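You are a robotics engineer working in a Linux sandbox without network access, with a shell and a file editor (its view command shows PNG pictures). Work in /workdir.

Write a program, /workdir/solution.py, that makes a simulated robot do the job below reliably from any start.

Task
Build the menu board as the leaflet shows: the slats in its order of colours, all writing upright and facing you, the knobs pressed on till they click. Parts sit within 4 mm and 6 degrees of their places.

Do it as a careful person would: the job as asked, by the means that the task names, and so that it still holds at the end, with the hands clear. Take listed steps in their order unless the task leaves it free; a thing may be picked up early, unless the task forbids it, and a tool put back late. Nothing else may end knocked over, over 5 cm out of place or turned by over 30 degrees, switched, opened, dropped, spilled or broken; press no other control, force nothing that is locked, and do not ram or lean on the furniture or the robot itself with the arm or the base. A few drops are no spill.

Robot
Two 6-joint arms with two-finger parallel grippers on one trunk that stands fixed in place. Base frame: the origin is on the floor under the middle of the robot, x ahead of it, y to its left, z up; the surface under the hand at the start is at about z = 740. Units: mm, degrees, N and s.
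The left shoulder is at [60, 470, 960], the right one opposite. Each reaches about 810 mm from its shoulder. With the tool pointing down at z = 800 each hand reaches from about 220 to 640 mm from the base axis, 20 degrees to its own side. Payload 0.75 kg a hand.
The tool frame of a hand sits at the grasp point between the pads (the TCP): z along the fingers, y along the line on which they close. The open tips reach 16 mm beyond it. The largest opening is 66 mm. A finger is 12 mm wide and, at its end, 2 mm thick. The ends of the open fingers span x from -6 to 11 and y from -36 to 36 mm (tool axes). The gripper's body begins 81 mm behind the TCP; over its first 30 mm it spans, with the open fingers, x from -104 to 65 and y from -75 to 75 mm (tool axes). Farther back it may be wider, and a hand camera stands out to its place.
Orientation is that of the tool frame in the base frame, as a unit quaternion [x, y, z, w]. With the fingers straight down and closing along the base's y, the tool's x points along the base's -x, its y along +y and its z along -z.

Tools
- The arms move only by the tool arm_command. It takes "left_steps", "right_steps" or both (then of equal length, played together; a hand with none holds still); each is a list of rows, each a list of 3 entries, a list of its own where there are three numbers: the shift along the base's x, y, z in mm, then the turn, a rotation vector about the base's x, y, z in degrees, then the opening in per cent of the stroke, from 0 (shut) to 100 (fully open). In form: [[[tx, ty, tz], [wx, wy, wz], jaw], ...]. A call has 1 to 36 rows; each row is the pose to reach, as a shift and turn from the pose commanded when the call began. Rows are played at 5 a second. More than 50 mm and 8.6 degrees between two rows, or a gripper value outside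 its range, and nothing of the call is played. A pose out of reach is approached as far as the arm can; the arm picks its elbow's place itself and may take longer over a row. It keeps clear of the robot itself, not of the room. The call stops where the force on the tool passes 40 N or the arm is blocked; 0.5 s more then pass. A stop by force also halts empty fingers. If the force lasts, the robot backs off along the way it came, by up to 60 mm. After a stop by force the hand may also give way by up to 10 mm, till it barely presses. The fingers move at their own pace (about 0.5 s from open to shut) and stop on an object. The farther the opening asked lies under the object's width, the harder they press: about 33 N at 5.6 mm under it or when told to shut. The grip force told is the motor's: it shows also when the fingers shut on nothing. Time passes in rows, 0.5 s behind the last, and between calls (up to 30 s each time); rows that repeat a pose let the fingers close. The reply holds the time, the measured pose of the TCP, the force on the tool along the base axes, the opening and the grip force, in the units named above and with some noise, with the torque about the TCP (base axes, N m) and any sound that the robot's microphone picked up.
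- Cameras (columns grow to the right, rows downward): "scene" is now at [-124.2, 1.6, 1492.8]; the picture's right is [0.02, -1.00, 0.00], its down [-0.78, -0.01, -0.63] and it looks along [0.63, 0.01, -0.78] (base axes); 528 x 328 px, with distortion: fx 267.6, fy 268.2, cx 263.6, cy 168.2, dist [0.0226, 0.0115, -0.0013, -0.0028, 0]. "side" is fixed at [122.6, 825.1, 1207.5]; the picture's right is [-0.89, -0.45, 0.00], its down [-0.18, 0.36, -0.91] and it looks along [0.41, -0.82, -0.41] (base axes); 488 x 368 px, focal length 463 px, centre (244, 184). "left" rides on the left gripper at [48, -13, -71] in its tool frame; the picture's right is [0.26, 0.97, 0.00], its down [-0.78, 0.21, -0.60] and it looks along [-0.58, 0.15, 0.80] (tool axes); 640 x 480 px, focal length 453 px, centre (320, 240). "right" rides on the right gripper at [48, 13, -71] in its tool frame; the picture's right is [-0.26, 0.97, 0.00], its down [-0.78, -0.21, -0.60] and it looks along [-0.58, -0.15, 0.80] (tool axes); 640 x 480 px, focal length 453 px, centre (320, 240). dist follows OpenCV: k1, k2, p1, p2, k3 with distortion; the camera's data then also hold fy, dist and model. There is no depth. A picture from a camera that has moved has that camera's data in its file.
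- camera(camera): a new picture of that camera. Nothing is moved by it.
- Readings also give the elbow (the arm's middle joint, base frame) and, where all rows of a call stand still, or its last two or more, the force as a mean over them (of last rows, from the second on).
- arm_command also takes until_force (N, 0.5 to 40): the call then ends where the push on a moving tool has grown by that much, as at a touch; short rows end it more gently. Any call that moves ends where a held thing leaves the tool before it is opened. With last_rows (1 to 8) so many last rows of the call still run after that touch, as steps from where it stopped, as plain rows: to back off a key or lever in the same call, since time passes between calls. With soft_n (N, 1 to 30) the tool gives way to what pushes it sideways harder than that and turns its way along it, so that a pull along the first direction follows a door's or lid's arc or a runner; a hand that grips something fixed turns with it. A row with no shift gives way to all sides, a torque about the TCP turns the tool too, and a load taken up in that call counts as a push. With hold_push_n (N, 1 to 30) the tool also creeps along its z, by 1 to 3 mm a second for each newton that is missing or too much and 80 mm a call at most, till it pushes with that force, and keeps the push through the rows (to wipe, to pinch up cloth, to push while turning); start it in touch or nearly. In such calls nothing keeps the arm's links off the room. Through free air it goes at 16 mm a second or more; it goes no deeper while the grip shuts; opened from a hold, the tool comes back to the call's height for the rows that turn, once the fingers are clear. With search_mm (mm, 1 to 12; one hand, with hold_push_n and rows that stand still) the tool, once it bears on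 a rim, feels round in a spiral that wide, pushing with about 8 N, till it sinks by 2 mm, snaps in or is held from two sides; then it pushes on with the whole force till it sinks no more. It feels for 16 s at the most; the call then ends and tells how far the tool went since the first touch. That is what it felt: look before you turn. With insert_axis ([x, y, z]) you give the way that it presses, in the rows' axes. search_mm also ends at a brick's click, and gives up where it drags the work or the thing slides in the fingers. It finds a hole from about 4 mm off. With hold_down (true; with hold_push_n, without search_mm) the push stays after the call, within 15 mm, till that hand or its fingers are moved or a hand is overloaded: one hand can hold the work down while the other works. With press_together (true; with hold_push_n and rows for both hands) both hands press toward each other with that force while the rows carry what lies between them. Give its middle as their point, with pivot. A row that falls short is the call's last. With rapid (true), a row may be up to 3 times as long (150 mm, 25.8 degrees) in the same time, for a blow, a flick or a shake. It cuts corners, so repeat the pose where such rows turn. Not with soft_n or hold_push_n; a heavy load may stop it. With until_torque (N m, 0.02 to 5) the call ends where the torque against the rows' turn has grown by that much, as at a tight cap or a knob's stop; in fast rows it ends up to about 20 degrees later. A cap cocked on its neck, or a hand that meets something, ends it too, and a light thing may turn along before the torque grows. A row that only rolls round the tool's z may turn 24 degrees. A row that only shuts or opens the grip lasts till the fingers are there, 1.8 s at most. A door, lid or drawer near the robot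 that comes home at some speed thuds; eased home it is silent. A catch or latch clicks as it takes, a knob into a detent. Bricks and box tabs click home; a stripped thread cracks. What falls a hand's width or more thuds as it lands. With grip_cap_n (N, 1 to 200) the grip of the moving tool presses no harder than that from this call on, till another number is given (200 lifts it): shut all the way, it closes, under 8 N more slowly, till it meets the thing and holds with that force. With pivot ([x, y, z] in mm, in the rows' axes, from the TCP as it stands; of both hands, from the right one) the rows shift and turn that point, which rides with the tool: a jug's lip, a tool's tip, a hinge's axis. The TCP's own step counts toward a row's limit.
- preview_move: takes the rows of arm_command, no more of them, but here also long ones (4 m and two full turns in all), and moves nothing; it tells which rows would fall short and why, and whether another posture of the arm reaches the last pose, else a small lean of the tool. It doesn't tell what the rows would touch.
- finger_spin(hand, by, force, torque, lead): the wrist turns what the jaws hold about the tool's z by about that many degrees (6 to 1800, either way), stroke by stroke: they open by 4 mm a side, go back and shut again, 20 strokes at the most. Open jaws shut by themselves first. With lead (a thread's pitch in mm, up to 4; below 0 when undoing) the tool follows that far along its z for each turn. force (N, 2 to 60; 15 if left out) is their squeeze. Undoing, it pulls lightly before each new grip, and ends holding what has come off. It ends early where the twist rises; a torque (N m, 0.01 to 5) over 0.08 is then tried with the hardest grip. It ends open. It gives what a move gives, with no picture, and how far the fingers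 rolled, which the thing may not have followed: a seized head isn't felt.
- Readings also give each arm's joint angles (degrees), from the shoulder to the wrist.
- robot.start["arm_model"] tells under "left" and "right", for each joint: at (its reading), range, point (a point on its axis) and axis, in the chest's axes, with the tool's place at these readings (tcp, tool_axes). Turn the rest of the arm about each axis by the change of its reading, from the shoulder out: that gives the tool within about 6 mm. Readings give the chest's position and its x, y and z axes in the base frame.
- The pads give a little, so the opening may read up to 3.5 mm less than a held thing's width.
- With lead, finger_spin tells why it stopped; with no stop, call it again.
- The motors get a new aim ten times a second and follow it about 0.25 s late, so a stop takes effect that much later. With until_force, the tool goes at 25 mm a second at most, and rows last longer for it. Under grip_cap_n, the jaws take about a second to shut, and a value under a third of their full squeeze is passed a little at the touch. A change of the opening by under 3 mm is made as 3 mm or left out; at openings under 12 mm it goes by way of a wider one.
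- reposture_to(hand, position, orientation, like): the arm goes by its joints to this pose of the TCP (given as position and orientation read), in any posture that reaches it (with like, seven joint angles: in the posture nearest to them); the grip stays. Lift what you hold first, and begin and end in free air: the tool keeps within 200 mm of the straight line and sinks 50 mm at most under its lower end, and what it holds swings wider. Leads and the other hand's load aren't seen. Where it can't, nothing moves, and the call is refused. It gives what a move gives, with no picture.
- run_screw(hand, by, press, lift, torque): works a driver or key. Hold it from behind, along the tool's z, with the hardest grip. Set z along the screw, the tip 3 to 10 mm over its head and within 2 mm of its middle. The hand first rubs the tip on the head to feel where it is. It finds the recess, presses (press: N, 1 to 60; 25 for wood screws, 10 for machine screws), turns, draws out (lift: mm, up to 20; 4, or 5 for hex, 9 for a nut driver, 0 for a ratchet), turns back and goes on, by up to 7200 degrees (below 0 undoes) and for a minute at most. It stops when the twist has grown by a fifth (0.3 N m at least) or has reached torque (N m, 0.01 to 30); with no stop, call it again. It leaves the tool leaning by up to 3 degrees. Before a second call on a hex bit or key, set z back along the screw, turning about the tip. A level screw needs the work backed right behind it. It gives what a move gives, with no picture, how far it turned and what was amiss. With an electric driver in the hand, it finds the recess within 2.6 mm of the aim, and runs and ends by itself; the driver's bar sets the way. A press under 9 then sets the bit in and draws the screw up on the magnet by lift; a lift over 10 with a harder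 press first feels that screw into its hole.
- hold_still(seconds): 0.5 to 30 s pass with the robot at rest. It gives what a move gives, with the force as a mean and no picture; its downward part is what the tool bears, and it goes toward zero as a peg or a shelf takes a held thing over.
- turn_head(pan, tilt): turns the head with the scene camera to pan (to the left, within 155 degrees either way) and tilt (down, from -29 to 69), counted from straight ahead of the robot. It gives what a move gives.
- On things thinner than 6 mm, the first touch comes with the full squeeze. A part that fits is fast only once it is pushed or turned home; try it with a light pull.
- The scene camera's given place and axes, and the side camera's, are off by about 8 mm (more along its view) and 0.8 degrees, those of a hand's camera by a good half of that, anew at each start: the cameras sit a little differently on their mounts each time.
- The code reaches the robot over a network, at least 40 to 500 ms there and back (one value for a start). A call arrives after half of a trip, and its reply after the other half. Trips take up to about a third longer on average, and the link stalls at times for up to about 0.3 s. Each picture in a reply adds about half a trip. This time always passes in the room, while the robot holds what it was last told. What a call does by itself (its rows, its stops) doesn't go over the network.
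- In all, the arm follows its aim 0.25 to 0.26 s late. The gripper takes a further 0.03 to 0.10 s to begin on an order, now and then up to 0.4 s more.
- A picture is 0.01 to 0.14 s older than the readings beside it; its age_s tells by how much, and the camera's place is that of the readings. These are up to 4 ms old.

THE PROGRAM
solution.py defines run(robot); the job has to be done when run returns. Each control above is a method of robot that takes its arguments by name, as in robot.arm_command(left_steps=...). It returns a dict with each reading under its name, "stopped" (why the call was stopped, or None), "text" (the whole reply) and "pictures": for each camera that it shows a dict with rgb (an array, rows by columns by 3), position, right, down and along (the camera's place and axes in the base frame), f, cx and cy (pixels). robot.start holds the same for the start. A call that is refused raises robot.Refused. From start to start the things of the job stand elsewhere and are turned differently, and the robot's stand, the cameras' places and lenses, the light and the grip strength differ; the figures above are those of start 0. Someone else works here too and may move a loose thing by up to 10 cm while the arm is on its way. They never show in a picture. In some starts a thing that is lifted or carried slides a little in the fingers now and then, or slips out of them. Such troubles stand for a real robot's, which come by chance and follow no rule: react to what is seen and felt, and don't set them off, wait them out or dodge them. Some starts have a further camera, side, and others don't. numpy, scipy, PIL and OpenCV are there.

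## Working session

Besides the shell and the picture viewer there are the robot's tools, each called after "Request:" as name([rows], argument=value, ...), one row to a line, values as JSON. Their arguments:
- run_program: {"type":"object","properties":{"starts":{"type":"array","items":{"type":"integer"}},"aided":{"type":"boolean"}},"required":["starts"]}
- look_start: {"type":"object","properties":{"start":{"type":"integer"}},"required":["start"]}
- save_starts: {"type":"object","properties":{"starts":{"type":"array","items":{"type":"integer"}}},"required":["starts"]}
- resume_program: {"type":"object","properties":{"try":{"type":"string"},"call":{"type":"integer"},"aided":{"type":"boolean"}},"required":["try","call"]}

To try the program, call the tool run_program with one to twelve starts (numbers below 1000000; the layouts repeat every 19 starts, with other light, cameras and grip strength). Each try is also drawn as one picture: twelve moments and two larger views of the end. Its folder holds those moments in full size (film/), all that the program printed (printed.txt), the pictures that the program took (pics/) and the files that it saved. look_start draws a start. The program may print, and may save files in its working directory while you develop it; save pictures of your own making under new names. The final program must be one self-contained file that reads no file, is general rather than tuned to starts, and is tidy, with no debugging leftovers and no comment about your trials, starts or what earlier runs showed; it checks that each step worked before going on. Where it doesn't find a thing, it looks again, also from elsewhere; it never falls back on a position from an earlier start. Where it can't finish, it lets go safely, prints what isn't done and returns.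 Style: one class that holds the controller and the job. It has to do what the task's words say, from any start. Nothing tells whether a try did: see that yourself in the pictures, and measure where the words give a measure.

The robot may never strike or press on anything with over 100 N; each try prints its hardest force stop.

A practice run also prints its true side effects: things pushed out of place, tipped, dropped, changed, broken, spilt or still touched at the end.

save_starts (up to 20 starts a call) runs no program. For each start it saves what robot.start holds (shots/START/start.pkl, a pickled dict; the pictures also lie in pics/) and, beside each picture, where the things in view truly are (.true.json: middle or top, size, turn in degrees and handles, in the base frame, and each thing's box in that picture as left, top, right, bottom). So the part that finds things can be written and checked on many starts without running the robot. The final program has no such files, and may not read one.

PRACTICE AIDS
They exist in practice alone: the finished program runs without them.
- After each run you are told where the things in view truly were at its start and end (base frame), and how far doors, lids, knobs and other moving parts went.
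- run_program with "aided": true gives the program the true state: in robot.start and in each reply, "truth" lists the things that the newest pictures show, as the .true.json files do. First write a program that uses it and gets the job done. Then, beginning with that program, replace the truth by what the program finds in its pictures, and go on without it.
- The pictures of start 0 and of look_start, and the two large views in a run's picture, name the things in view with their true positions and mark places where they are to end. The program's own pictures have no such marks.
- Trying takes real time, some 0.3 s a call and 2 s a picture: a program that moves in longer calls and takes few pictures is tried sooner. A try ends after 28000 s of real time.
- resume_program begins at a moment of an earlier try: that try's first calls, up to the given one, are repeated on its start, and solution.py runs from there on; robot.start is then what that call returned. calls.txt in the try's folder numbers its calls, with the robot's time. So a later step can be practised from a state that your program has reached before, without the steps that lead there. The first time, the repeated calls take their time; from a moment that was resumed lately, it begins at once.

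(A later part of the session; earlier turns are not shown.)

```bash
cd /workdir && wc -l src/* dev/*.py && cat src/a_geo.py
```

```text
   402 src/a_geo.py
   204 src/b_est.py
   187 src/c_move.py
   134 src/d_hand.py
    52 dev/ba.py
    39 dev/base.py
     8 dev/build.py
    39 dev/e1.py
    66 dev/e2.py
     8 dev/e3.py
    53 dev/e3lib.py
    19 dev/e4.py
    19 dev/e5.py
    16 dev/e6.py
    30 dev/e7.py
   164 dev/geo.py
   103 dev/harness.py
    15 dev/kin.py
     6 dev/replay.py
    77 dev/shapes.py
    18 dev/sheet.py
    14 dev/t1.py
    33 dev/t10.py
    26 dev/t11.py
    44 dev/t12.py
    15 dev/t13.py
    12 dev/t14.py
    18 dev/t15.py
     9 dev/t16.py
    15 dev/t17.py
    11 dev/t2.py
     7 dev/t3.py
    39 dev/t4.py
     7 dev/t5.py
    20 dev/t6.py
    16 dev/t7.py
    22 dev/t8.py
    13 dev/t9.py
  1980 total
"""Builds the menu board: foot, three posts, four pairs of slats, top rail and three knobs.

The parts' known shapes are fitted to the outlines in the pictures. One Kalman filter holds the parts' places together
with the errors of both arms and of the cameras, so every picture also calibrates the robot. Moves are planned against
these estimates and corrected for the joints' friction. Lengths are in mm, angles in radians unless a name says otherwise.
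"""
import itertools
from types import SimpleNamespace as Record

import cv2
import numpy as np
from scipy.sparse.csgraph import dijkstra
from scipy.spatial import ConvexHull
from scipy.spatial.distance import cdist
from scipy.spatial.transform import Rotation

DEG = np.pi / 180
X, Y, Z = np.eye(3)
TABLE = 740.0
WOOD, YELLOW, BLUE, RED, GREEN, COLOURED, DARK, PLAIN = range(8)
COLOURS = {YELLOW: "yellow", BLUE: "blue", RED: "red", GREEN: "green"}
HOLES = (-124.0, 45.0, 124.0)
PADS = (3.0, 0.0, 10.0)  # the middle of the pads in the tool frame
BOTTOM = {"post": -93, "dish": -16, "price": -16, "rail": -13, "knob": -13}
RIM = {"post": 15, "dish": 144, "price": 144, "rail": 181, "knob": 181}  # where a part first meets its seat, over the foot's middle


# ---------------------------------------------------------------- frames

def rot(vector):
    return Rotation.from_rotvec(vector).as_matrix()


def rotvec(R):
    return Rotation.from_matrix(R).as_rotvec()


def frame(p=(0, 0, 0), R=np.eye(3)):
    """Homogeneous frame(s); p and R may be stacks."""
    p = np.asarray(p, float)
    T = np.zeros(np.broadcast_shapes(p.shape[:-1], R.shape[:-2]) + (4, 4))
    T[..., :3, :3], T[..., :3, 3], T[..., 3, 3] = R, p, 1
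    return T


def turn(axis, angle):
    return frame(R=rot(np.multiply.outer(angle, axis)))


def inv(T):
    R = np.swapaxes(T[..., :3, :3], -1, -2)
    return frame(-(R @ T[..., :3, 3:])[..., 0], R)


def apply(T, points):
    return np.asarray(points, float) @ np.swapaxes(T[..., :3, :3], -1, -2) + T[..., None, :3, 3]


def adjoint(T):
    """Takes a small shift and turn in T's own axes to a twist about the base origin."""
    R = T[:3, :3]
    return np.block([[R, np.cross(T[:3, 3], R.T).T], [np.zeros((3, 3)), R]])


def apart(A, B):
    """Distance and angle between two frames."""
    return np.linalg.norm(A[:3, 3] - B[:3, 3]), np.linalg.norm(rotvec(A[:3, :3] @ B[:3, :3].T))


def between(A, B, share):
    """Frames on the straight way from A to B."""
    share = np.asarray(share, float)[:, None]
    return frame(A[:3, 3] + share * (B - A)[:3, 3], rot(share * rotvec(B[:3, :3] @ A[:3, :3].T)) @ A[:3, :3])


def heading(T):
    return np.arctan2(T[1, 0], T[0, 0])


def wrap(angle):
    return (angle + np.pi) % (2 * np.pi) - np.pi


def spread(shift, degrees):
    """Standard deviations of a pose along and about its own axes."""
    return np.r_[np.broadcast_to(shift, 3), np.broadcast_to(degrees, 3) * DEG]


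# ---------------------------------------------------------------- shapes

def solid(points, paint):
    points = np.array(points, float)
    hull = ConvexHull(points)
    faces = hull.equations
    edges = [(*np.delete(hull.simplices[f], k), f, g) for f, near in enumerate(hull.neighbors)
             for k, g in enumerate(near) if g > f and faces[f, :3] @ faces[g, :3] < 0.99999]
    middle = (points.min(0) + points.max(0)) / 2
    return Record(points=points, faces=faces, edges=np.array(edges), planes=np.unique(faces.round(6), axis=0), paint=paint,
                  middle=middle, half=points.max(0) - middle, radius=np.linalg.norm(points - middle, axis=1).max())


def box(x, y, z, paint, bevel=0.0):
    corners = np.array(list(itertools.product(x, y, z)), float)
    if bevel:
        inward = np.sign(corners.mean(0) - corners) * bevel
        corners = np.vstack([corners + inward * axes for axes in 1 - np.eye(3)])
    return solid(corners, paint)


def round_solid(profile, paint, x=0.0):
    angles = np.arange(16) * np.pi / 8
    return solid([(x + r * np.cos(a), r * np.sin(a), z) for r, z in profile for a in angles], paint)


def slat_rack(half_width):
    ribs = [box((-half_width, half_width), (y - 11.65, y + 11.65), (5, 15.2), WOOD) for y in (-90, -30, 30, 90)]
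    return [box((-half_width, half_width), (-115, 115), (0, 5), WOOD)] + ribs


def shape(kind, paint=None):
    """The convex solids of a thing in its own frame: x along its length, z up, the writing towards -y."""
    if kind == "foot":
        return [box((-150, 150), (-45, 45), (-15, 15), WOOD, 1.5)] + [box((x - 6.7, x + 6.7), (-9.5, 9.5), (15, 15.05), DARK) for x in HOLES]
    if kind == "rail":
        return [box((-140, 140), (-14, 14), (-13, 13), WOOD, 0.4)] + [round_solid([(5.2, 13), (5.2, 13.05)], DARK, x) for x in HOLES]
    if kind == "post":
        cheek = ((12, -73), (12, 55.8), (5.5, 55.8), (3.75, 49.8), (3.75, -73))
        return [solid([(x, side * y, z) for x in (-12, 12) for y, z in cheek], WOOD) for side in (-1, 1)] + [
            box((-5.5, 5.5), (-3.75, 3.75), (-73, 55.8), WOOD), round_solid([(4, 55.8), (4, 91), (2.5, 93)], WOOD),
            box((-6, 6), (-9, 9), (-93, -73), WOOD)]
    if kind == "knob":
        return [round_solid([(10.35, -13), (10.35, -2.7)], DARK), round_solid([(10.35, -2.7), (11.25, 3.2), (9.4, 10), (3, 12.6)], DARK)]
    if kind in ("dish", "price"):
        half = 77.5 if kind == "dish" else 32.5
        return [box((-half, half), (-3, 3), (-16, 16), paint)]
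    if kind == "post rack":
        return [box((-28, 28), (-110, 110), (0, 26), WOOD)]
    return slat_rack(54.2 if kind == "dish rack" else 22.5)


def holds(kind):
    """Ways to hold a thing: the frames between the pads in its own frame, with the width held."""
    def fan(point, turns, leans=range(-60, 61, 10)):
        return [frame(point, rot(a * DEG * Z) @ rot((180 + lean) * DEG * Y)) for a in turns for lean in leans]
    if kind == "post":
        return np.array(fan((0, 0, 32), (0, 180))), 24
    if kind == "rail":
        return np.array(fan((0, 0, 2), (0, 180))), 28
    if kind == "knob":
        return np.array(fan((0, 0, 3), range(0, 360, 15), range(-45, 46, 15))), 22
    return np.array(sum((fan((x, 0, 10.5), (0, 180), range(-40, 41, 5)) for x in ((0, -20, 20) if kind == "dish" else (0,))), [])), 6


def finger_shapes(gap):
    """Both fingers in the tool frame: a wedge each, and the bulge at its root."""
    wedge = [(x, y, 17.5) for x in (-1.4, 8.6) for y in (0.05, 1.75)] + [(-21.9, 5.75, -40), (-21.9, 26.9, -40), (24.85, 5.75, -40), (20.15, 26.9, -40)]
    bulge = [(x, y, z) for x, z in ((24, -40), (27, -45), (27, -52), (20, -62), (-24, -62), (-24, -40)) for y in (5.5, 42)]
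    return [solid([(x, side * (gap / 2 + y), z) for x, y, z in points], paint)
            for side in (-1, 1) for points, paint in ((wedge, DARK), (bulge, PLAIN))]


def chain(start, end):
    """Overlapping balls (x, y, z, radius) from one ball to another."""
    start, end = np.array(start, float), np.array(end, float)
    length, balls, share = np.linalg.norm((end - start)[:3]), [end], 0.0
    while share < 1:
        balls.append(start + share * (end - start))
        share += max(1.1 * balls[-1][3], 3.5) / length
    return balls


def gripper_balls(gap, side):
    """The gripper with its two cameras, as balls in the tool frame."""
    finger = sum((chain((x, 1.2, 15.5, 1.6), root) for x, root in (
        (0, (-17, 10, -40, 5.5)), (0, (-17, 22, -40, 5.5)), (7.2, (20, 10, -40, 5.5)), (7.2, (16, 22, -40, 5.5)), (3.6, (1.5, 16, -40, 11)))), [])
    finger = np.array(finger + chain((-14, 15, -51, 12), (16, 15, -51, 12)) + chain((-13, 31, -53, 12), (15, 31, -53, 12))) + (0, gap / 2, 0, 0)
    half = chain((-9, 0, -78, 16), (-9, 60, -78, 16)) + chain((9, 0, -78, 16), (9, 60, -78, 16)) + chain((-82, 7, -106, 23), (-30, 5, -125, 15))
    body = chain((-6, 0, -112, 34), (-6, 0, -200, 38)) + chain((54, 13 * side, -73, 15), (20, 0, -97, 7))
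    return np.vstack([np.vstack([finger, half]) * (1, mirror, 1, 1) for mirror in (-1, 1)] + body)


def thing_balls(solids):
    """Balls along the edges of the box round a thing."""
    points = np.vstack([body.points for body in solids])
    corners = np.array(list(itertools.product(*zip(points.min(0), points.max(0)))))
    lines = [np.linspace(a, b, int(np.abs(a - b).max() / 9) + 2) for a, b in itertools.combinations(corners, 2) if (a != b).sum() == 1]
    return np.pad(np.unique(np.vstack(lines), axis=0), ((0, 0), (0, 1)), constant_values=1)


def carried(T, balls):
    """The balls, given in the frame(s) T, in the room."""
    centres = apply(T, balls[:, :3])
    return np.concatenate([centres, np.broadcast_to(balls[:, 3:], centres.shape[:-1] + (1,))], -1)


# ---------------------------------------------------------------- pictures

def ramp(value, low, high):
    return np.clip((value - low) / (high - low), 0, 1)


def colour_cast(rgb):
    """Log colour ratios of the commonest near-grey, which is the table's."""
    pixels = cv2.GaussianBlur(rgb.astype(np.float32), (0, 0), 1.5)[::3, ::3].reshape(-1, 3) + 4
    ratios = np.log(pixels[:, ::2] / pixels[:, 1:2])[pixels.mean(1) > 60]
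    grey = np.zeros(2)
    for radius in (0.25, 0.12, 0.07, 0.07):
        near = np.linalg.norm(ratios - grey, axis=1) < radius
        if near.any():
            grey = np.median(ratios[near], axis=0)
    return grey


def paint_maps(rgb, grey):
    """For each paint, how much each pixel looks like it."""
    image = cv2.GaussianBlur(rgb.astype(np.float32), (0, 0), 0.8) + 4
    u = np.log(image[..., 0] / image[..., 1]) - np.float32(grey[0])
    v = np.log(image[..., 2] / image[..., 1]) - np.float32(grey[1])
    light = image.mean(2)
    strength, hue = np.hypot(u, v) * ramp(light, 10, 34), np.degrees(np.arctan2(v, u))
    bands = ((-51, 18, 0.2, 0.36), (-80, 11, 0.4, 0.6), (125, 35, 0.08, 0.2), (-8, 22, 0.25, 0.45), (-135, 32, 0.15, 0.3))
    maps = [ramp(np.abs((hue - middle + 180) % 360 - 180), half + 4, half - 4) * ramp(strength, low, high) for middle, half, low, high in bands]
    return np.stack(maps + [np.max(maps[1:], axis=0), -np.log(light) / 0.7]).astype(np.float32)


def project(view, points):
    """Pixels and depths of points."""
    local = (points - view.T[:3, 3]) @ view.T[:3, :3]
    x, y = np.moveaxis(local[..., :2] / np.maximum(local[..., 2:], 1.0), -1, 0)
    if view.dist is not None:
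        k1, k2, p1, p2, k3 = view.dist
        r2 = np.minimum(x * x + y * y, 3)
        gain = 1 + r2 * (k1 + r2 * (k2 + r2 * k3))
        x, y = x * gain + 2 * p1 * x * y + p2 * (r2 + 2 * x * x), y * gain + p1 * (r2 + 2 * y * y) + 2 * p2 * x * y
    return np.stack([x, y], -1) * view.f + view.centre, local[..., 2]


def pixel_motion(view, points):
    """How the points' pixels move under a twist about the base origin, (n, 2, 6)."""
    local = (points - view.T[:3, 3]) @ view.T[:3, :3]
    slope = (view.T[:3, :2].T - (local[:, :2] / local[:, 2:])[:, :, None] * view.T[:3, 2]) * (view.f / local[:, 2:])[:, :, None]
    return np.concatenate([slope, np.cross(points[:, None], slope)], 2)


def in_picture(view, px, depth, border=5):
    return (depth > 20) & (px >= border).all(-1) & (px < np.array(view.size) - border).all(-1)


def cast(eye, rays, placed):
    """Distance (in ray lengths) and index of the first solid that each ray meets."""
    nearest, which = np.full(len(rays), np.inf), np.full(len(rays), -1)
    unit = rays / np.linalg.norm(rays, axis=1, keepdims=True)
    for k, (body, T) in enumerate(placed):
        origin = (eye - T[:3, 3]) @ T[:3, :3]
        towards = T[:3, :3] @ (body.middle - origin)
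        i = np.flatnonzero(towards @ towards - np.maximum(unit @ towards, 0) ** 2 < body.radius ** 2)
        if len(i):
            slope = rays[i] @ (T[:3, :3] @ body.planes[:, :3].T)
            t = -(body.planes[:, :3] @ origin + body.planes[:, 3]) / np.where(np.abs(slope) < 1e-9, 1e-9, slope)
            enter, leave = np.where(slope < 0, t, -np.inf).max(1), np.where(slope >= 0, t, np.inf).min(1)
            hit = (enter < leave) & (enter > 0) & (enter < nearest[i])
            nearest[i[hit]], which[i[hit]] = enter[hit], k
    return nearest, which


def behind_balls(eye, points, balls, beyond=0.0):
    """Which points are covered by one of the balls (x, y, z, radius) that lies less than `beyond` past them."""
    rays = points - eye
    length = np.linalg.norm(rays, axis=-1, keepdims=True)
    towards = balls[:, :3] - eye
    along = (rays / length) @ towards.T
    return (((towards ** 2).sum(1) - along ** 2 < balls[:, 3] ** 2) & (along > 0) & (along < length + beyond)).any(-1)


def some(edges, chosen):
    return Record(**{name: value[chosen] for name, value in vars(edges).items()})


def outline(view, placed, spacing):
    """Points, `spacing` pixels apart, on the visible outlines where a solid stands against another paint."""
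    eye, rows = view.T[:3, 3], [np.zeros((0, 7))]
    for k, (body, T) in enumerate(placed):
        facing = body.faces[:, :3] @ ((eye - T[:3, 3]) @ T[:3, :3]) + body.faces[:, 3] > 0
        rim = body.edges[facing[body.edges[:, 2]] != facing[body.edges[:, 3]]]
        if body.paint == PLAIN or not len(rim):
            continue
        corners = apply(T, body.points) - eye
        a, b = corners[rim[:, 0]], corners[rim[:, 1]]
        side = np.cross(a, b)
        size = np.linalg.norm(side, axis=1) + 1e-9
        pixels = view.f[0] * size / np.linalg.norm(a + b, axis=1) * 2 / np.maximum((a + b) @ view.T[:3, 2] / 2, 40)
        count = (pixels / spacing + np.arange(len(rim)) * 0.618 % 1).astype(int)
        i = np.repeat(np.arange(len(rim)), count)
        share = (np.arange(len(i)) - (np.cumsum(count) - count)[i] + 0.5) / count[i]
        side *= (-np.sign(side @ (corners.mean(0))) / size)[:, None]
        rows.append(np.column_stack([eye + a[i] + share[:, None] * (b - a)[i], side[i], np.full(len(i), k)]))
    rows = np.vstack(rows)
    px, depth = project(view, rows[:, :3])
    shown = in_picture(view, px, depth)
    rows, depth = rows[shown], depth[shown]
    points, side, index = rows[:, :3], rows[:, 3:6], rows[:, 6].astype(int)
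    normal = side @ view.T[:3, :2]
    normal /= np.linalg.norm(normal, axis=1, keepdims=True)
    pixel = side * (depth / view.f[0])[:, None]
    paints = np.array([body.paint for body, _ in placed] + [-1])
    _, inner = cast(eye, points - 1.5 * pixel - eye, placed)
    distance, outer = cast(eye, points + 3 * pixel - eye, placed)
    edges = Record(points=points, normal=normal, solid=index, paint=paints[index], depth=depth)
    return some(edges, (inner == index) & (distance > 0.97) & (paints[outer] != paints[index]))


def contrast(view, edges, px, width):
    """How much more of its paint lies just inside than just outside of each outline point, for stacks of trial pixels."""
    def paint_at(where):
        column, row = (np.clip(where[..., k] + 0.5, 0, view.size[k] - 1).astype(int) for k in (0, 1))
        return view.maps[edges.paint, row, column]
    return np.clip(paint_at(px - width * edges.normal) - paint_at(px + width * edges.normal), -0.5, 1)


def edge_offsets(view, edges, px, reach):
    """How far along its normal, within `reach` pixels, each outline point finds its edge; nan where there is none."""
    def sample(image, where):
        where = where.astype(np.float32)
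        return cv2.remap(image, where[..., 0], where[..., 1], cv2.INTER_LINEAR, borderMode=cv2.BORDER_REPLICATE)
    span = np.ceil(reach.max()) + 4
    steps = np.arange(-span, span + 0.1, 0.5)
    line = px[:, None] + steps[:, None] * edges.normal[:, None]
    profile = np.zeros(line.shape[:2], np.float32)
    for paint in np.unique(edges.paint):
        profile[edges.paint == paint] = sample(view.maps[paint], line[edges.paint == paint])
    broad, sharp = np.zeros_like(profile), np.zeros_like(profile)
    broad[:, 4:-4], sharp[:, 2:-2] = profile[:, :-8] - profile[:, 8:], profile[:, :-4] - profile[:, 4:]
    share = steps / reach[:, None]
    best = ((np.minimum(broad, 1) + 0.5 * np.minimum(sharp, 1)) * (1 - 0.3 * share ** 2) * (np.abs(share) <= 1)).argmax(1).clip(7, len(steps) - 8)
    each = np.arange(len(best))
    window = line[each[:, None], best[:, None] + np.arange(-5, 6)]
    tangent = edges.normal[:, None, ::-1] * (1, -1)
    colours = sum(sample(view.rgb, window + k * tangent) for k in (-1.5, 0, 1.5)) / 3
    change = colours[:, :2].mean(1) - colours[:, -2:].mean(1)
    slope = np.einsum("nkc,nc->nk", colours[:, :-1] - colours[:, 1:], change)
    slope = np.maximum(slope - 0.35 * slope.max(1, keepdims=True), 0)
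    offset = steps[best] + 0.5 * (slope @ (np.arange(10) - 4.5)) / (slope.sum(1) + 1e-6)
    return np.where((broad[each, best] > 0.4) & (np.linalg.norm(change, axis=1) > 8), offset, np.nan)


# ---------------------------------------------------------------- arms

UPPER_ARM, FOREARM, HAND = 305.9, 300.0, 199.8
CROOK = np.arctan2(60, 300)
LOWEST = np.array([-150, -95, 22, -170, 9, -171]) * DEG
HIGHEST = np.array([150, 67, 155, 170, 121, 171]) * DEG
SWEEP = np.array([520, 480, 380, 220, 220, 110])  # mm that the gripper goes per radian of each joint
PARKED = np.array([0, -25, 110, 0, 85, 0]) * DEG


def forward(q, stretch=(0, 0)):
    """For joint angles (n, 6): the tool frames, and a point on and the direction of each joint's axis, from the shoulder."""
    links = ((Z, 0 * Z), (Y, (UPPER_ARM + stretch[0]) * np.array([np.sin(CROOK), 0, np.cos(CROOK)])),
             (Y, (FOREARM + stretch[1]) * Z), (Z, 0 * Z), (Y, 0 * Z), (Z, HAND * Z))
    R, p, points, axes = np.eye(3), np.zeros((len(q), 3)), [], []
    for angle, (axis, link) in zip(q.T, links):
        R = R @ rot(angle[:, None] * axis)
        points.append(p)
        axes.append(R @ axis)
        p = p + R @ link
    return frame(p, R), np.stack(points, 1), np.stack(axes, 1)


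def inverse(T, stretch=(0, 0)):
    """Joint angles, elbow up, for tool frames (n, 4, 4) given from the shoulder; out of reach, the arm is straight."""
    upper, fore = UPPER_ARM + stretch[0], FOREARM + stretch[1]
    wrist = T[:, :3, 3] - HAND * T[:, :3, 2]
    waist, far = np.arctan2(wrist[:, 1], wrist[:, 0]), np.linalg.norm(wrist, axis=1)
    slope = np.arccos(wrist[:, 2] / far)
    raised = slope - np.arccos(np.clip((upper ** 2 + far ** 2 - fore ** 2) / (2 * upper * far), -1, 1)) - CROOK
    lowered = slope + np.arccos(np.clip((fore ** 2 + far ** 2 - upper ** 2) / (2 * fore * far), -1, 1))
    M = rot(-lowered[:, None] * Y) @ rot(-waist[:, None] * Z) @ T[:, :3, :3]
    return np.column_stack([waist, raised, lowered - raised, np.arctan2(M[:, 1, 2], M[:, 0, 2]),
                            np.arccos(np.clip(M[:, 2, 2], -1, 1)), np.arctan2(M[:, 2, 1], -M[:, 2, 0])])


def weight_levers(q):
    """The lever (in metres) of the hand's weight about each joint."""
    T, points, axes = forward(q)
    return -np.cross(axes, apply(T, [(-10, 0, -120)]) - points)[..., 2] / 1000


def slack(q):
    """The angle left to the nearest joint limit."""
    return np.minimum(q - LOWEST, HIGHEST - q).min(-1)


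def strain(q):
    """A cost for postures near a limit, a straight elbow or a straight wrist."""
    near = np.maximum(np.array([10, 10, 25, 15, 25, 15]) - np.minimum(q - LOWEST, HIGHEST - q) / DEG, 0)
    return 0.05 * (near ** 2).sum(-1)


class Failed(Exception):
    """A step did not work."""
```

```bash
cd /workdir && cat src/b_est.py
```

```text
class MenuBoard:
    """The controller and the job."""

    def __init__(self, robot):
        self.robot = robot
        self.reading = robot.start
        self.x, self.P = np.zeros(0), np.zeros((0, 0))
        self.things, self.greys = [], {}
        self.random = np.random.default_rng(0)
        self.scene = self.node("scene", None, np.eye(4), spread((6, 6, 12), 0.8))
        self.left, self.right = self.hands = [self.make_hand(name) for name in ("left", "right")]

    # ------------------------------------------------------------ estimates

    def node(self, kind, parent, pose, sigma, **more):
        """A frame that rides on `parent`, with its own errors among the filter's unknowns."""
        n = len(self.x)
        self.x, self.P = np.pad(self.x, (0, len(sigma))), np.pad(self.P, (0, len(sigma)))
        node = Record(kind=kind, parent=parent, pose=pose, slot=slice(n, len(self.x)), **more)
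        self.loosen(node, sigma)
        return node

    def make_hand(self, name):
        shoulder = np.add(self.reading["chest position"], self.reading["arm_model"][name]["point"][1])
        hand = Record(name=name, shoulder=frame(shoulder), side=1 if name == "right" else -1, load=None, mounts=[], jaw=100.0)
        hand.base = self.node("base", None, hand.shoulder, spread(5, (0.5, 0.5, 0.1)))
        joint_errors = np.r_[np.array([1.2, 1.2, 1.5, 3, 3, 3, 0.1, 2, 2, 4, 4, 1]) * DEG, 1.5, 1.5]
        hand.arm = self.node("arm", hand.base, None, joint_errors, hand=hand)
        hand.tool = self.node("tool", hand.arm, np.eye(4), self.WANDER, solids=[], hand=hand)
        hand.camera = self.node("camera", hand.tool, np.eye(4), spread((4.5, 4.5, 7), 0.5))
        hand.command, hand.way = self.read_pose(hand), np.zeros(6)
        hand.drag = np.array([[0, -0.3, -0.5, 0, 0, 0], [0.25, 0.6, 0.45, 0.12, 0.1, 0.3], [0, -1, -0.3, -0.5, -0.5, 0]]).T * DEG
        hand.drag_doubt = np.array([np.diag(np.square([0.6, 0.12, 1.0]))] * 6)
        hand.q, hand.gap = self.read_joints(hand), self.reading[name + "_finger_gap"]
        return hand

    WANDER = spread(0.6, 0.13)

    def loosen(self, node, sigma, about=None):
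        """Adds doubt along and about the node's own axes, or those of the frame `about` in the room."""
        A = np.diag(sigma) if about is None else adjoint(inv(self.where(node)) @ about) * sigma
        self.P[node.slot, node.slot] += A @ A.T

    def attach(self, thing, parent, pose, sigma):
        """From now on the thing rides on `parent` (None: the room) at `pose`."""
        thing.parent, thing.pose = parent, pose
        self.x[thing.slot] = self.P[thing.slot] = self.P[:, thing.slot] = 0
        self.loosen(thing, sigma)

    def add(self, kind, parent, pose, sigma, paint=None):
        thing = self.node(kind, parent, pose, sigma, solids=shape(kind, paint), paint=paint)
        self.things.append(thing)
        return thing

    def locate(self, node, x):
        """The node's frame in the room, and its twist per unknown."""
        if node is None:
            return np.eye(4), np.zeros((6, len(x)))
        T, J = self.locate(node.parent, x)
        error = x[node.slot]
        if node.kind == "arm":
            q = node.hand.q[None]
            levers = weight_levers(q + error[:6])[0]
            tool, points, axes = (value[0] for value in forward(q + error[:6] + error[6:12] * levers, error[12:]))
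            twists = np.c_[np.cross(points, axes), axes]
            lengths = np.c_[np.diff(points[1:4], axis=0) / FOREARM, np.zeros((2, 3))]
            J[:, node.slot] = adjoint(T) @ np.vstack([twists, twists * levers[:, None], lengths]).T
            return T @ tool, J
        T = T @ node.pose
        J[:, node.slot] = adjoint(T @ frame(error[:3]))
        return T @ frame(error[:3], rot(error[3:])), J

    def where(self, node):
        return self.locate(node, self.x)[0]

    def doubt(self, thing, other):
        """The largest standard deviation, in mm, of the thing's corners against another node."""
        (T, J), (_, K) = self.locate(thing, self.x), self.locate(other, self.x)
        corners = apply(T, np.vstack([body.points for body in thing.solids])[::3])
        motion = np.concatenate([np.broadcast_to(np.eye(3), (len(corners), 3, 3)), np.cross(corners[:, None], np.eye(3))], 2)
        return np.sqrt(np.einsum("nij,jk,nik->ni", motion, (J - K) @ self.P @ (J - K).T, motion).max())

    def read_pose(self, hand):
        return frame(self.reading[hand.name + "_position"], Rotation.from_quat(self.reading[hand.name + "_orientation"]).as_matrix())

    def read_joints(self, hand):
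        return inverse(inv(hand.shoulder) @ self.read_pose(hand)[None])[0]

    def moved_to(self, hand, q):
        """Takes new joint readings. What the arm's model leaves unexplained fades with the way gone."""
        keep = np.exp(-0.02 - np.linalg.norm((q - hand.q) / (np.array([15, 15, 15, 40, 40, 40]) * DEG)))
        slot = hand.tool.slot
        self.x[slot] *= keep
        self.P[slot] *= keep
        self.P[:, slot] *= keep
        self.loosen(hand.tool, self.WANDER * np.sqrt(1 - keep ** 2))
        hand.q = q

    # ------------------------------------------------------------ seeing

    def picture(self, hand=None):
        """A new picture from a hand's camera or, with no hand, from the head's."""
        name = hand.name if hand else "scene"
        data = self.robot.camera(camera=name)["pictures"][name]
        told = frame(data["position"], Rotation.from_matrix(np.column_stack([data["right"], data["down"], data["along"]])).as_matrix())
        if hand:
            hand.mounts.append(inv(self.read_pose(hand)) @ told)
            mount = np.median(hand.mounts, axis=0)
            hand.camera.pose = frame(mount[:3, 3], Rotation.from_matrix(mount[:3, :3]).as_matrix())
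            self.moved_to(hand, inverse(inv(hand.shoulder) @ (told @ inv(hand.camera.pose))[None])[0])
            hand.tool.solids = finger_shapes(hand.gap)
        else:
            self.scene.pose = told
        self.greys.setdefault(name, []).append(colour_cast(data["rgb"]))
        camera = hand.camera if hand else self.scene
        return Record(hand=hand, camera=camera, T=self.where(camera), size=data["rgb"].shape[1::-1], rgb=data["rgb"].astype(np.float32),
                      f=np.array([data["f"], data.get("fy", data["f"])]), centre=np.array([data["cx"], data["cy"]]) - 0.5, dist=data.get("dist"),
                      maps=paint_maps(data["rgb"], np.median(self.greys[name], axis=0)), spacing=6 if hand else 2.5, matched={})

    def expected_edges(self, view, things, x):
        """The outline points that these things should show, each in its thing's frame."""
        view.T = self.locate(view.camera, x)[0]
        everything = self.things + [view.hand.tool] * bool(view.hand)
        frames = [self.locate(thing, x)[0] for thing in everything]
        placed = [(body, T) for thing, T in zip(everything, frames) for body in thing.solids]
        owners = np.array([k for k, thing in enumerate(everything) for _ in thing.solids], int)
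        wanted = np.array([next((i for i, other in enumerate(things) if other is thing), -1) for thing in everything], int)
        edges = outline(view, placed, view.spacing)
        owner = owners[edges.solid]
        edges.owner = wanted[owner]
        edges.local = np.einsum("nj,nji->ni", edges.points - np.array(frames)[owner, :3, 3], np.array(frames)[owner, :3, :3])
        return some(edges, (edges.owner >= 0) & ~self.hidden_by_robot(view, edges.points))

    def hidden_by_robot(self, view, points):
        balls = [self.arm_balls(hand, hand.q[None])[0] for hand in self.hands if hand is not view.hand]
        return behind_balls(view.T[:3, 3], points, np.vstack(balls) + (0, 0, 0, 2.5), 150)

    def predict(self, view, things, edges, x):
        """The outline points' pixels, and how they move per unknown, (n, 2, unknowns)."""
        view.T, camera = self.locate(view.camera, x)
        px, motion = np.zeros((len(edges.owner), 2)), np.zeros((len(edges.owner), 2, len(x)))
        for k in np.unique(edges.owner):
            T, J = self.locate(things[k], x)
            points = apply(T, edges.local[edges.owner == k])
            px[edges.owner == k], motion[edges.owner == k] = project(view, points)[0], pixel_motion(view, points) @ (J - camera)
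        return px, motion

    def line_up(self, view, things, edges):
        """A first guess for the unknowns: the best contrast on a grid along the three most doubtful directions."""
        edges = some(edges, slice(None, None, len(edges.owner) // 120 + 1))
        px, motion = self.predict(view, things, edges, self.x)
        A = np.einsum("ni,nij->nj", edges.normal, motion)
        power, modes = np.linalg.eigh(A @ self.P @ A.T)
        directions = self.P @ A.T @ modes[:, -3:] / np.sqrt(np.maximum(power[-3:], 1e-9))
        pixels = np.sqrt(np.maximum(power[-3:], 0) / len(A))
        step = max(view.spacing / 2, np.prod(6 * pixels + 1) ** (1 / 3) / 32)
        trials = np.array(list(itertools.product(*(np.linspace(-3, 3, 2 * int(3 * p / step) + 1) * (3 * p > step) for p in pixels))))
        trials = trials[(trials ** 2).sum(1) < 14]
        moved = px.astype(np.float32) + (trials @ (motion @ directions).reshape(-1, 3).T).reshape(len(trials), -1, 2).astype(np.float32)
        score = contrast(view, edges, moved, 1.2 * step).mean(1) - 0.004 * (trials ** 2).sum(1)
        return self.x + directions @ trials[score.argmax()]

    def match(self, view, things):
        """Fits the things' outlines to the picture, and learns from those that then lie on their edges."""
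        edges = self.expected_edges(view, things, self.x)
        if len(edges.owner) < 10:
            return
        x, trusted = self.line_up(view, things, edges), np.ones(len(things), bool)
        for stage, reach in enumerate((12, 9, 6, 4, 3, 3, 3)):
            if stage in (0, 3):
                edges = self.expected_edges(view, things, x)
                if len(edges.owner) < 10:
                    return
            px, motion = self.predict(view, things, edges, x)
            A = np.einsum("ni,nij->nj", edges.normal, motion)
            noise = np.hypot(0.4, 0.15 * view.f[0] / edges.depth)
            reach = max(3, reach * view.spacing / 6)
            offset = edge_offsets(view, edges, px, np.minimum(reach, 3 + 3 * np.sqrt(((A @ self.P) * A).sum(1))))
            count = np.bincount(edges.owner, minlength=len(things))
            if stage == 5:
                good = np.bincount(edges.owner, np.abs(offset) < 0.3 + 2 * noise, len(things))
                trusted = (good >= 10) & (good >= 0.6 * count)
                view.matched.update({id(thing): (good[k], count[k], trusted[k]) for k, thing in enumerate(things)})
            use = ~np.isnan(offset) & trusted[edges.owner]
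            A, share, scale = A[use], np.minimum(1, 30 / count[edges.owner[use]]), np.maximum(noise[use], (reach - 2) / 3)
            target = offset[use] + A @ (x - self.x)
            for _ in range(3):
                weight = share / scale ** 2 / (1 + ((target - A @ (x - self.x)) / (1.5 * scale)) ** 2)
                P = np.linalg.solve(np.eye(len(x)) + self.P @ (A.T * weight) @ A, self.P)
                x = self.x + P @ (A.T @ (weight * target))
        self.x, self.P = x, (P + P.T) / 2
        view.T = self.where(view.camera)

    def saw(self, view, thing):
        return view.matched.get(id(thing), (0, 0, False))[2]

    def study(self, view):
        """Matches all things in the picture together, then singly those that didn't fit."""
        self.match(view, self.things)
        for thing in self.things:
            if view.matched.get(id(thing), (0, 11))[1] > 10 and not self.saw(view, thing):
                self.match(view, [thing])
        return view
```

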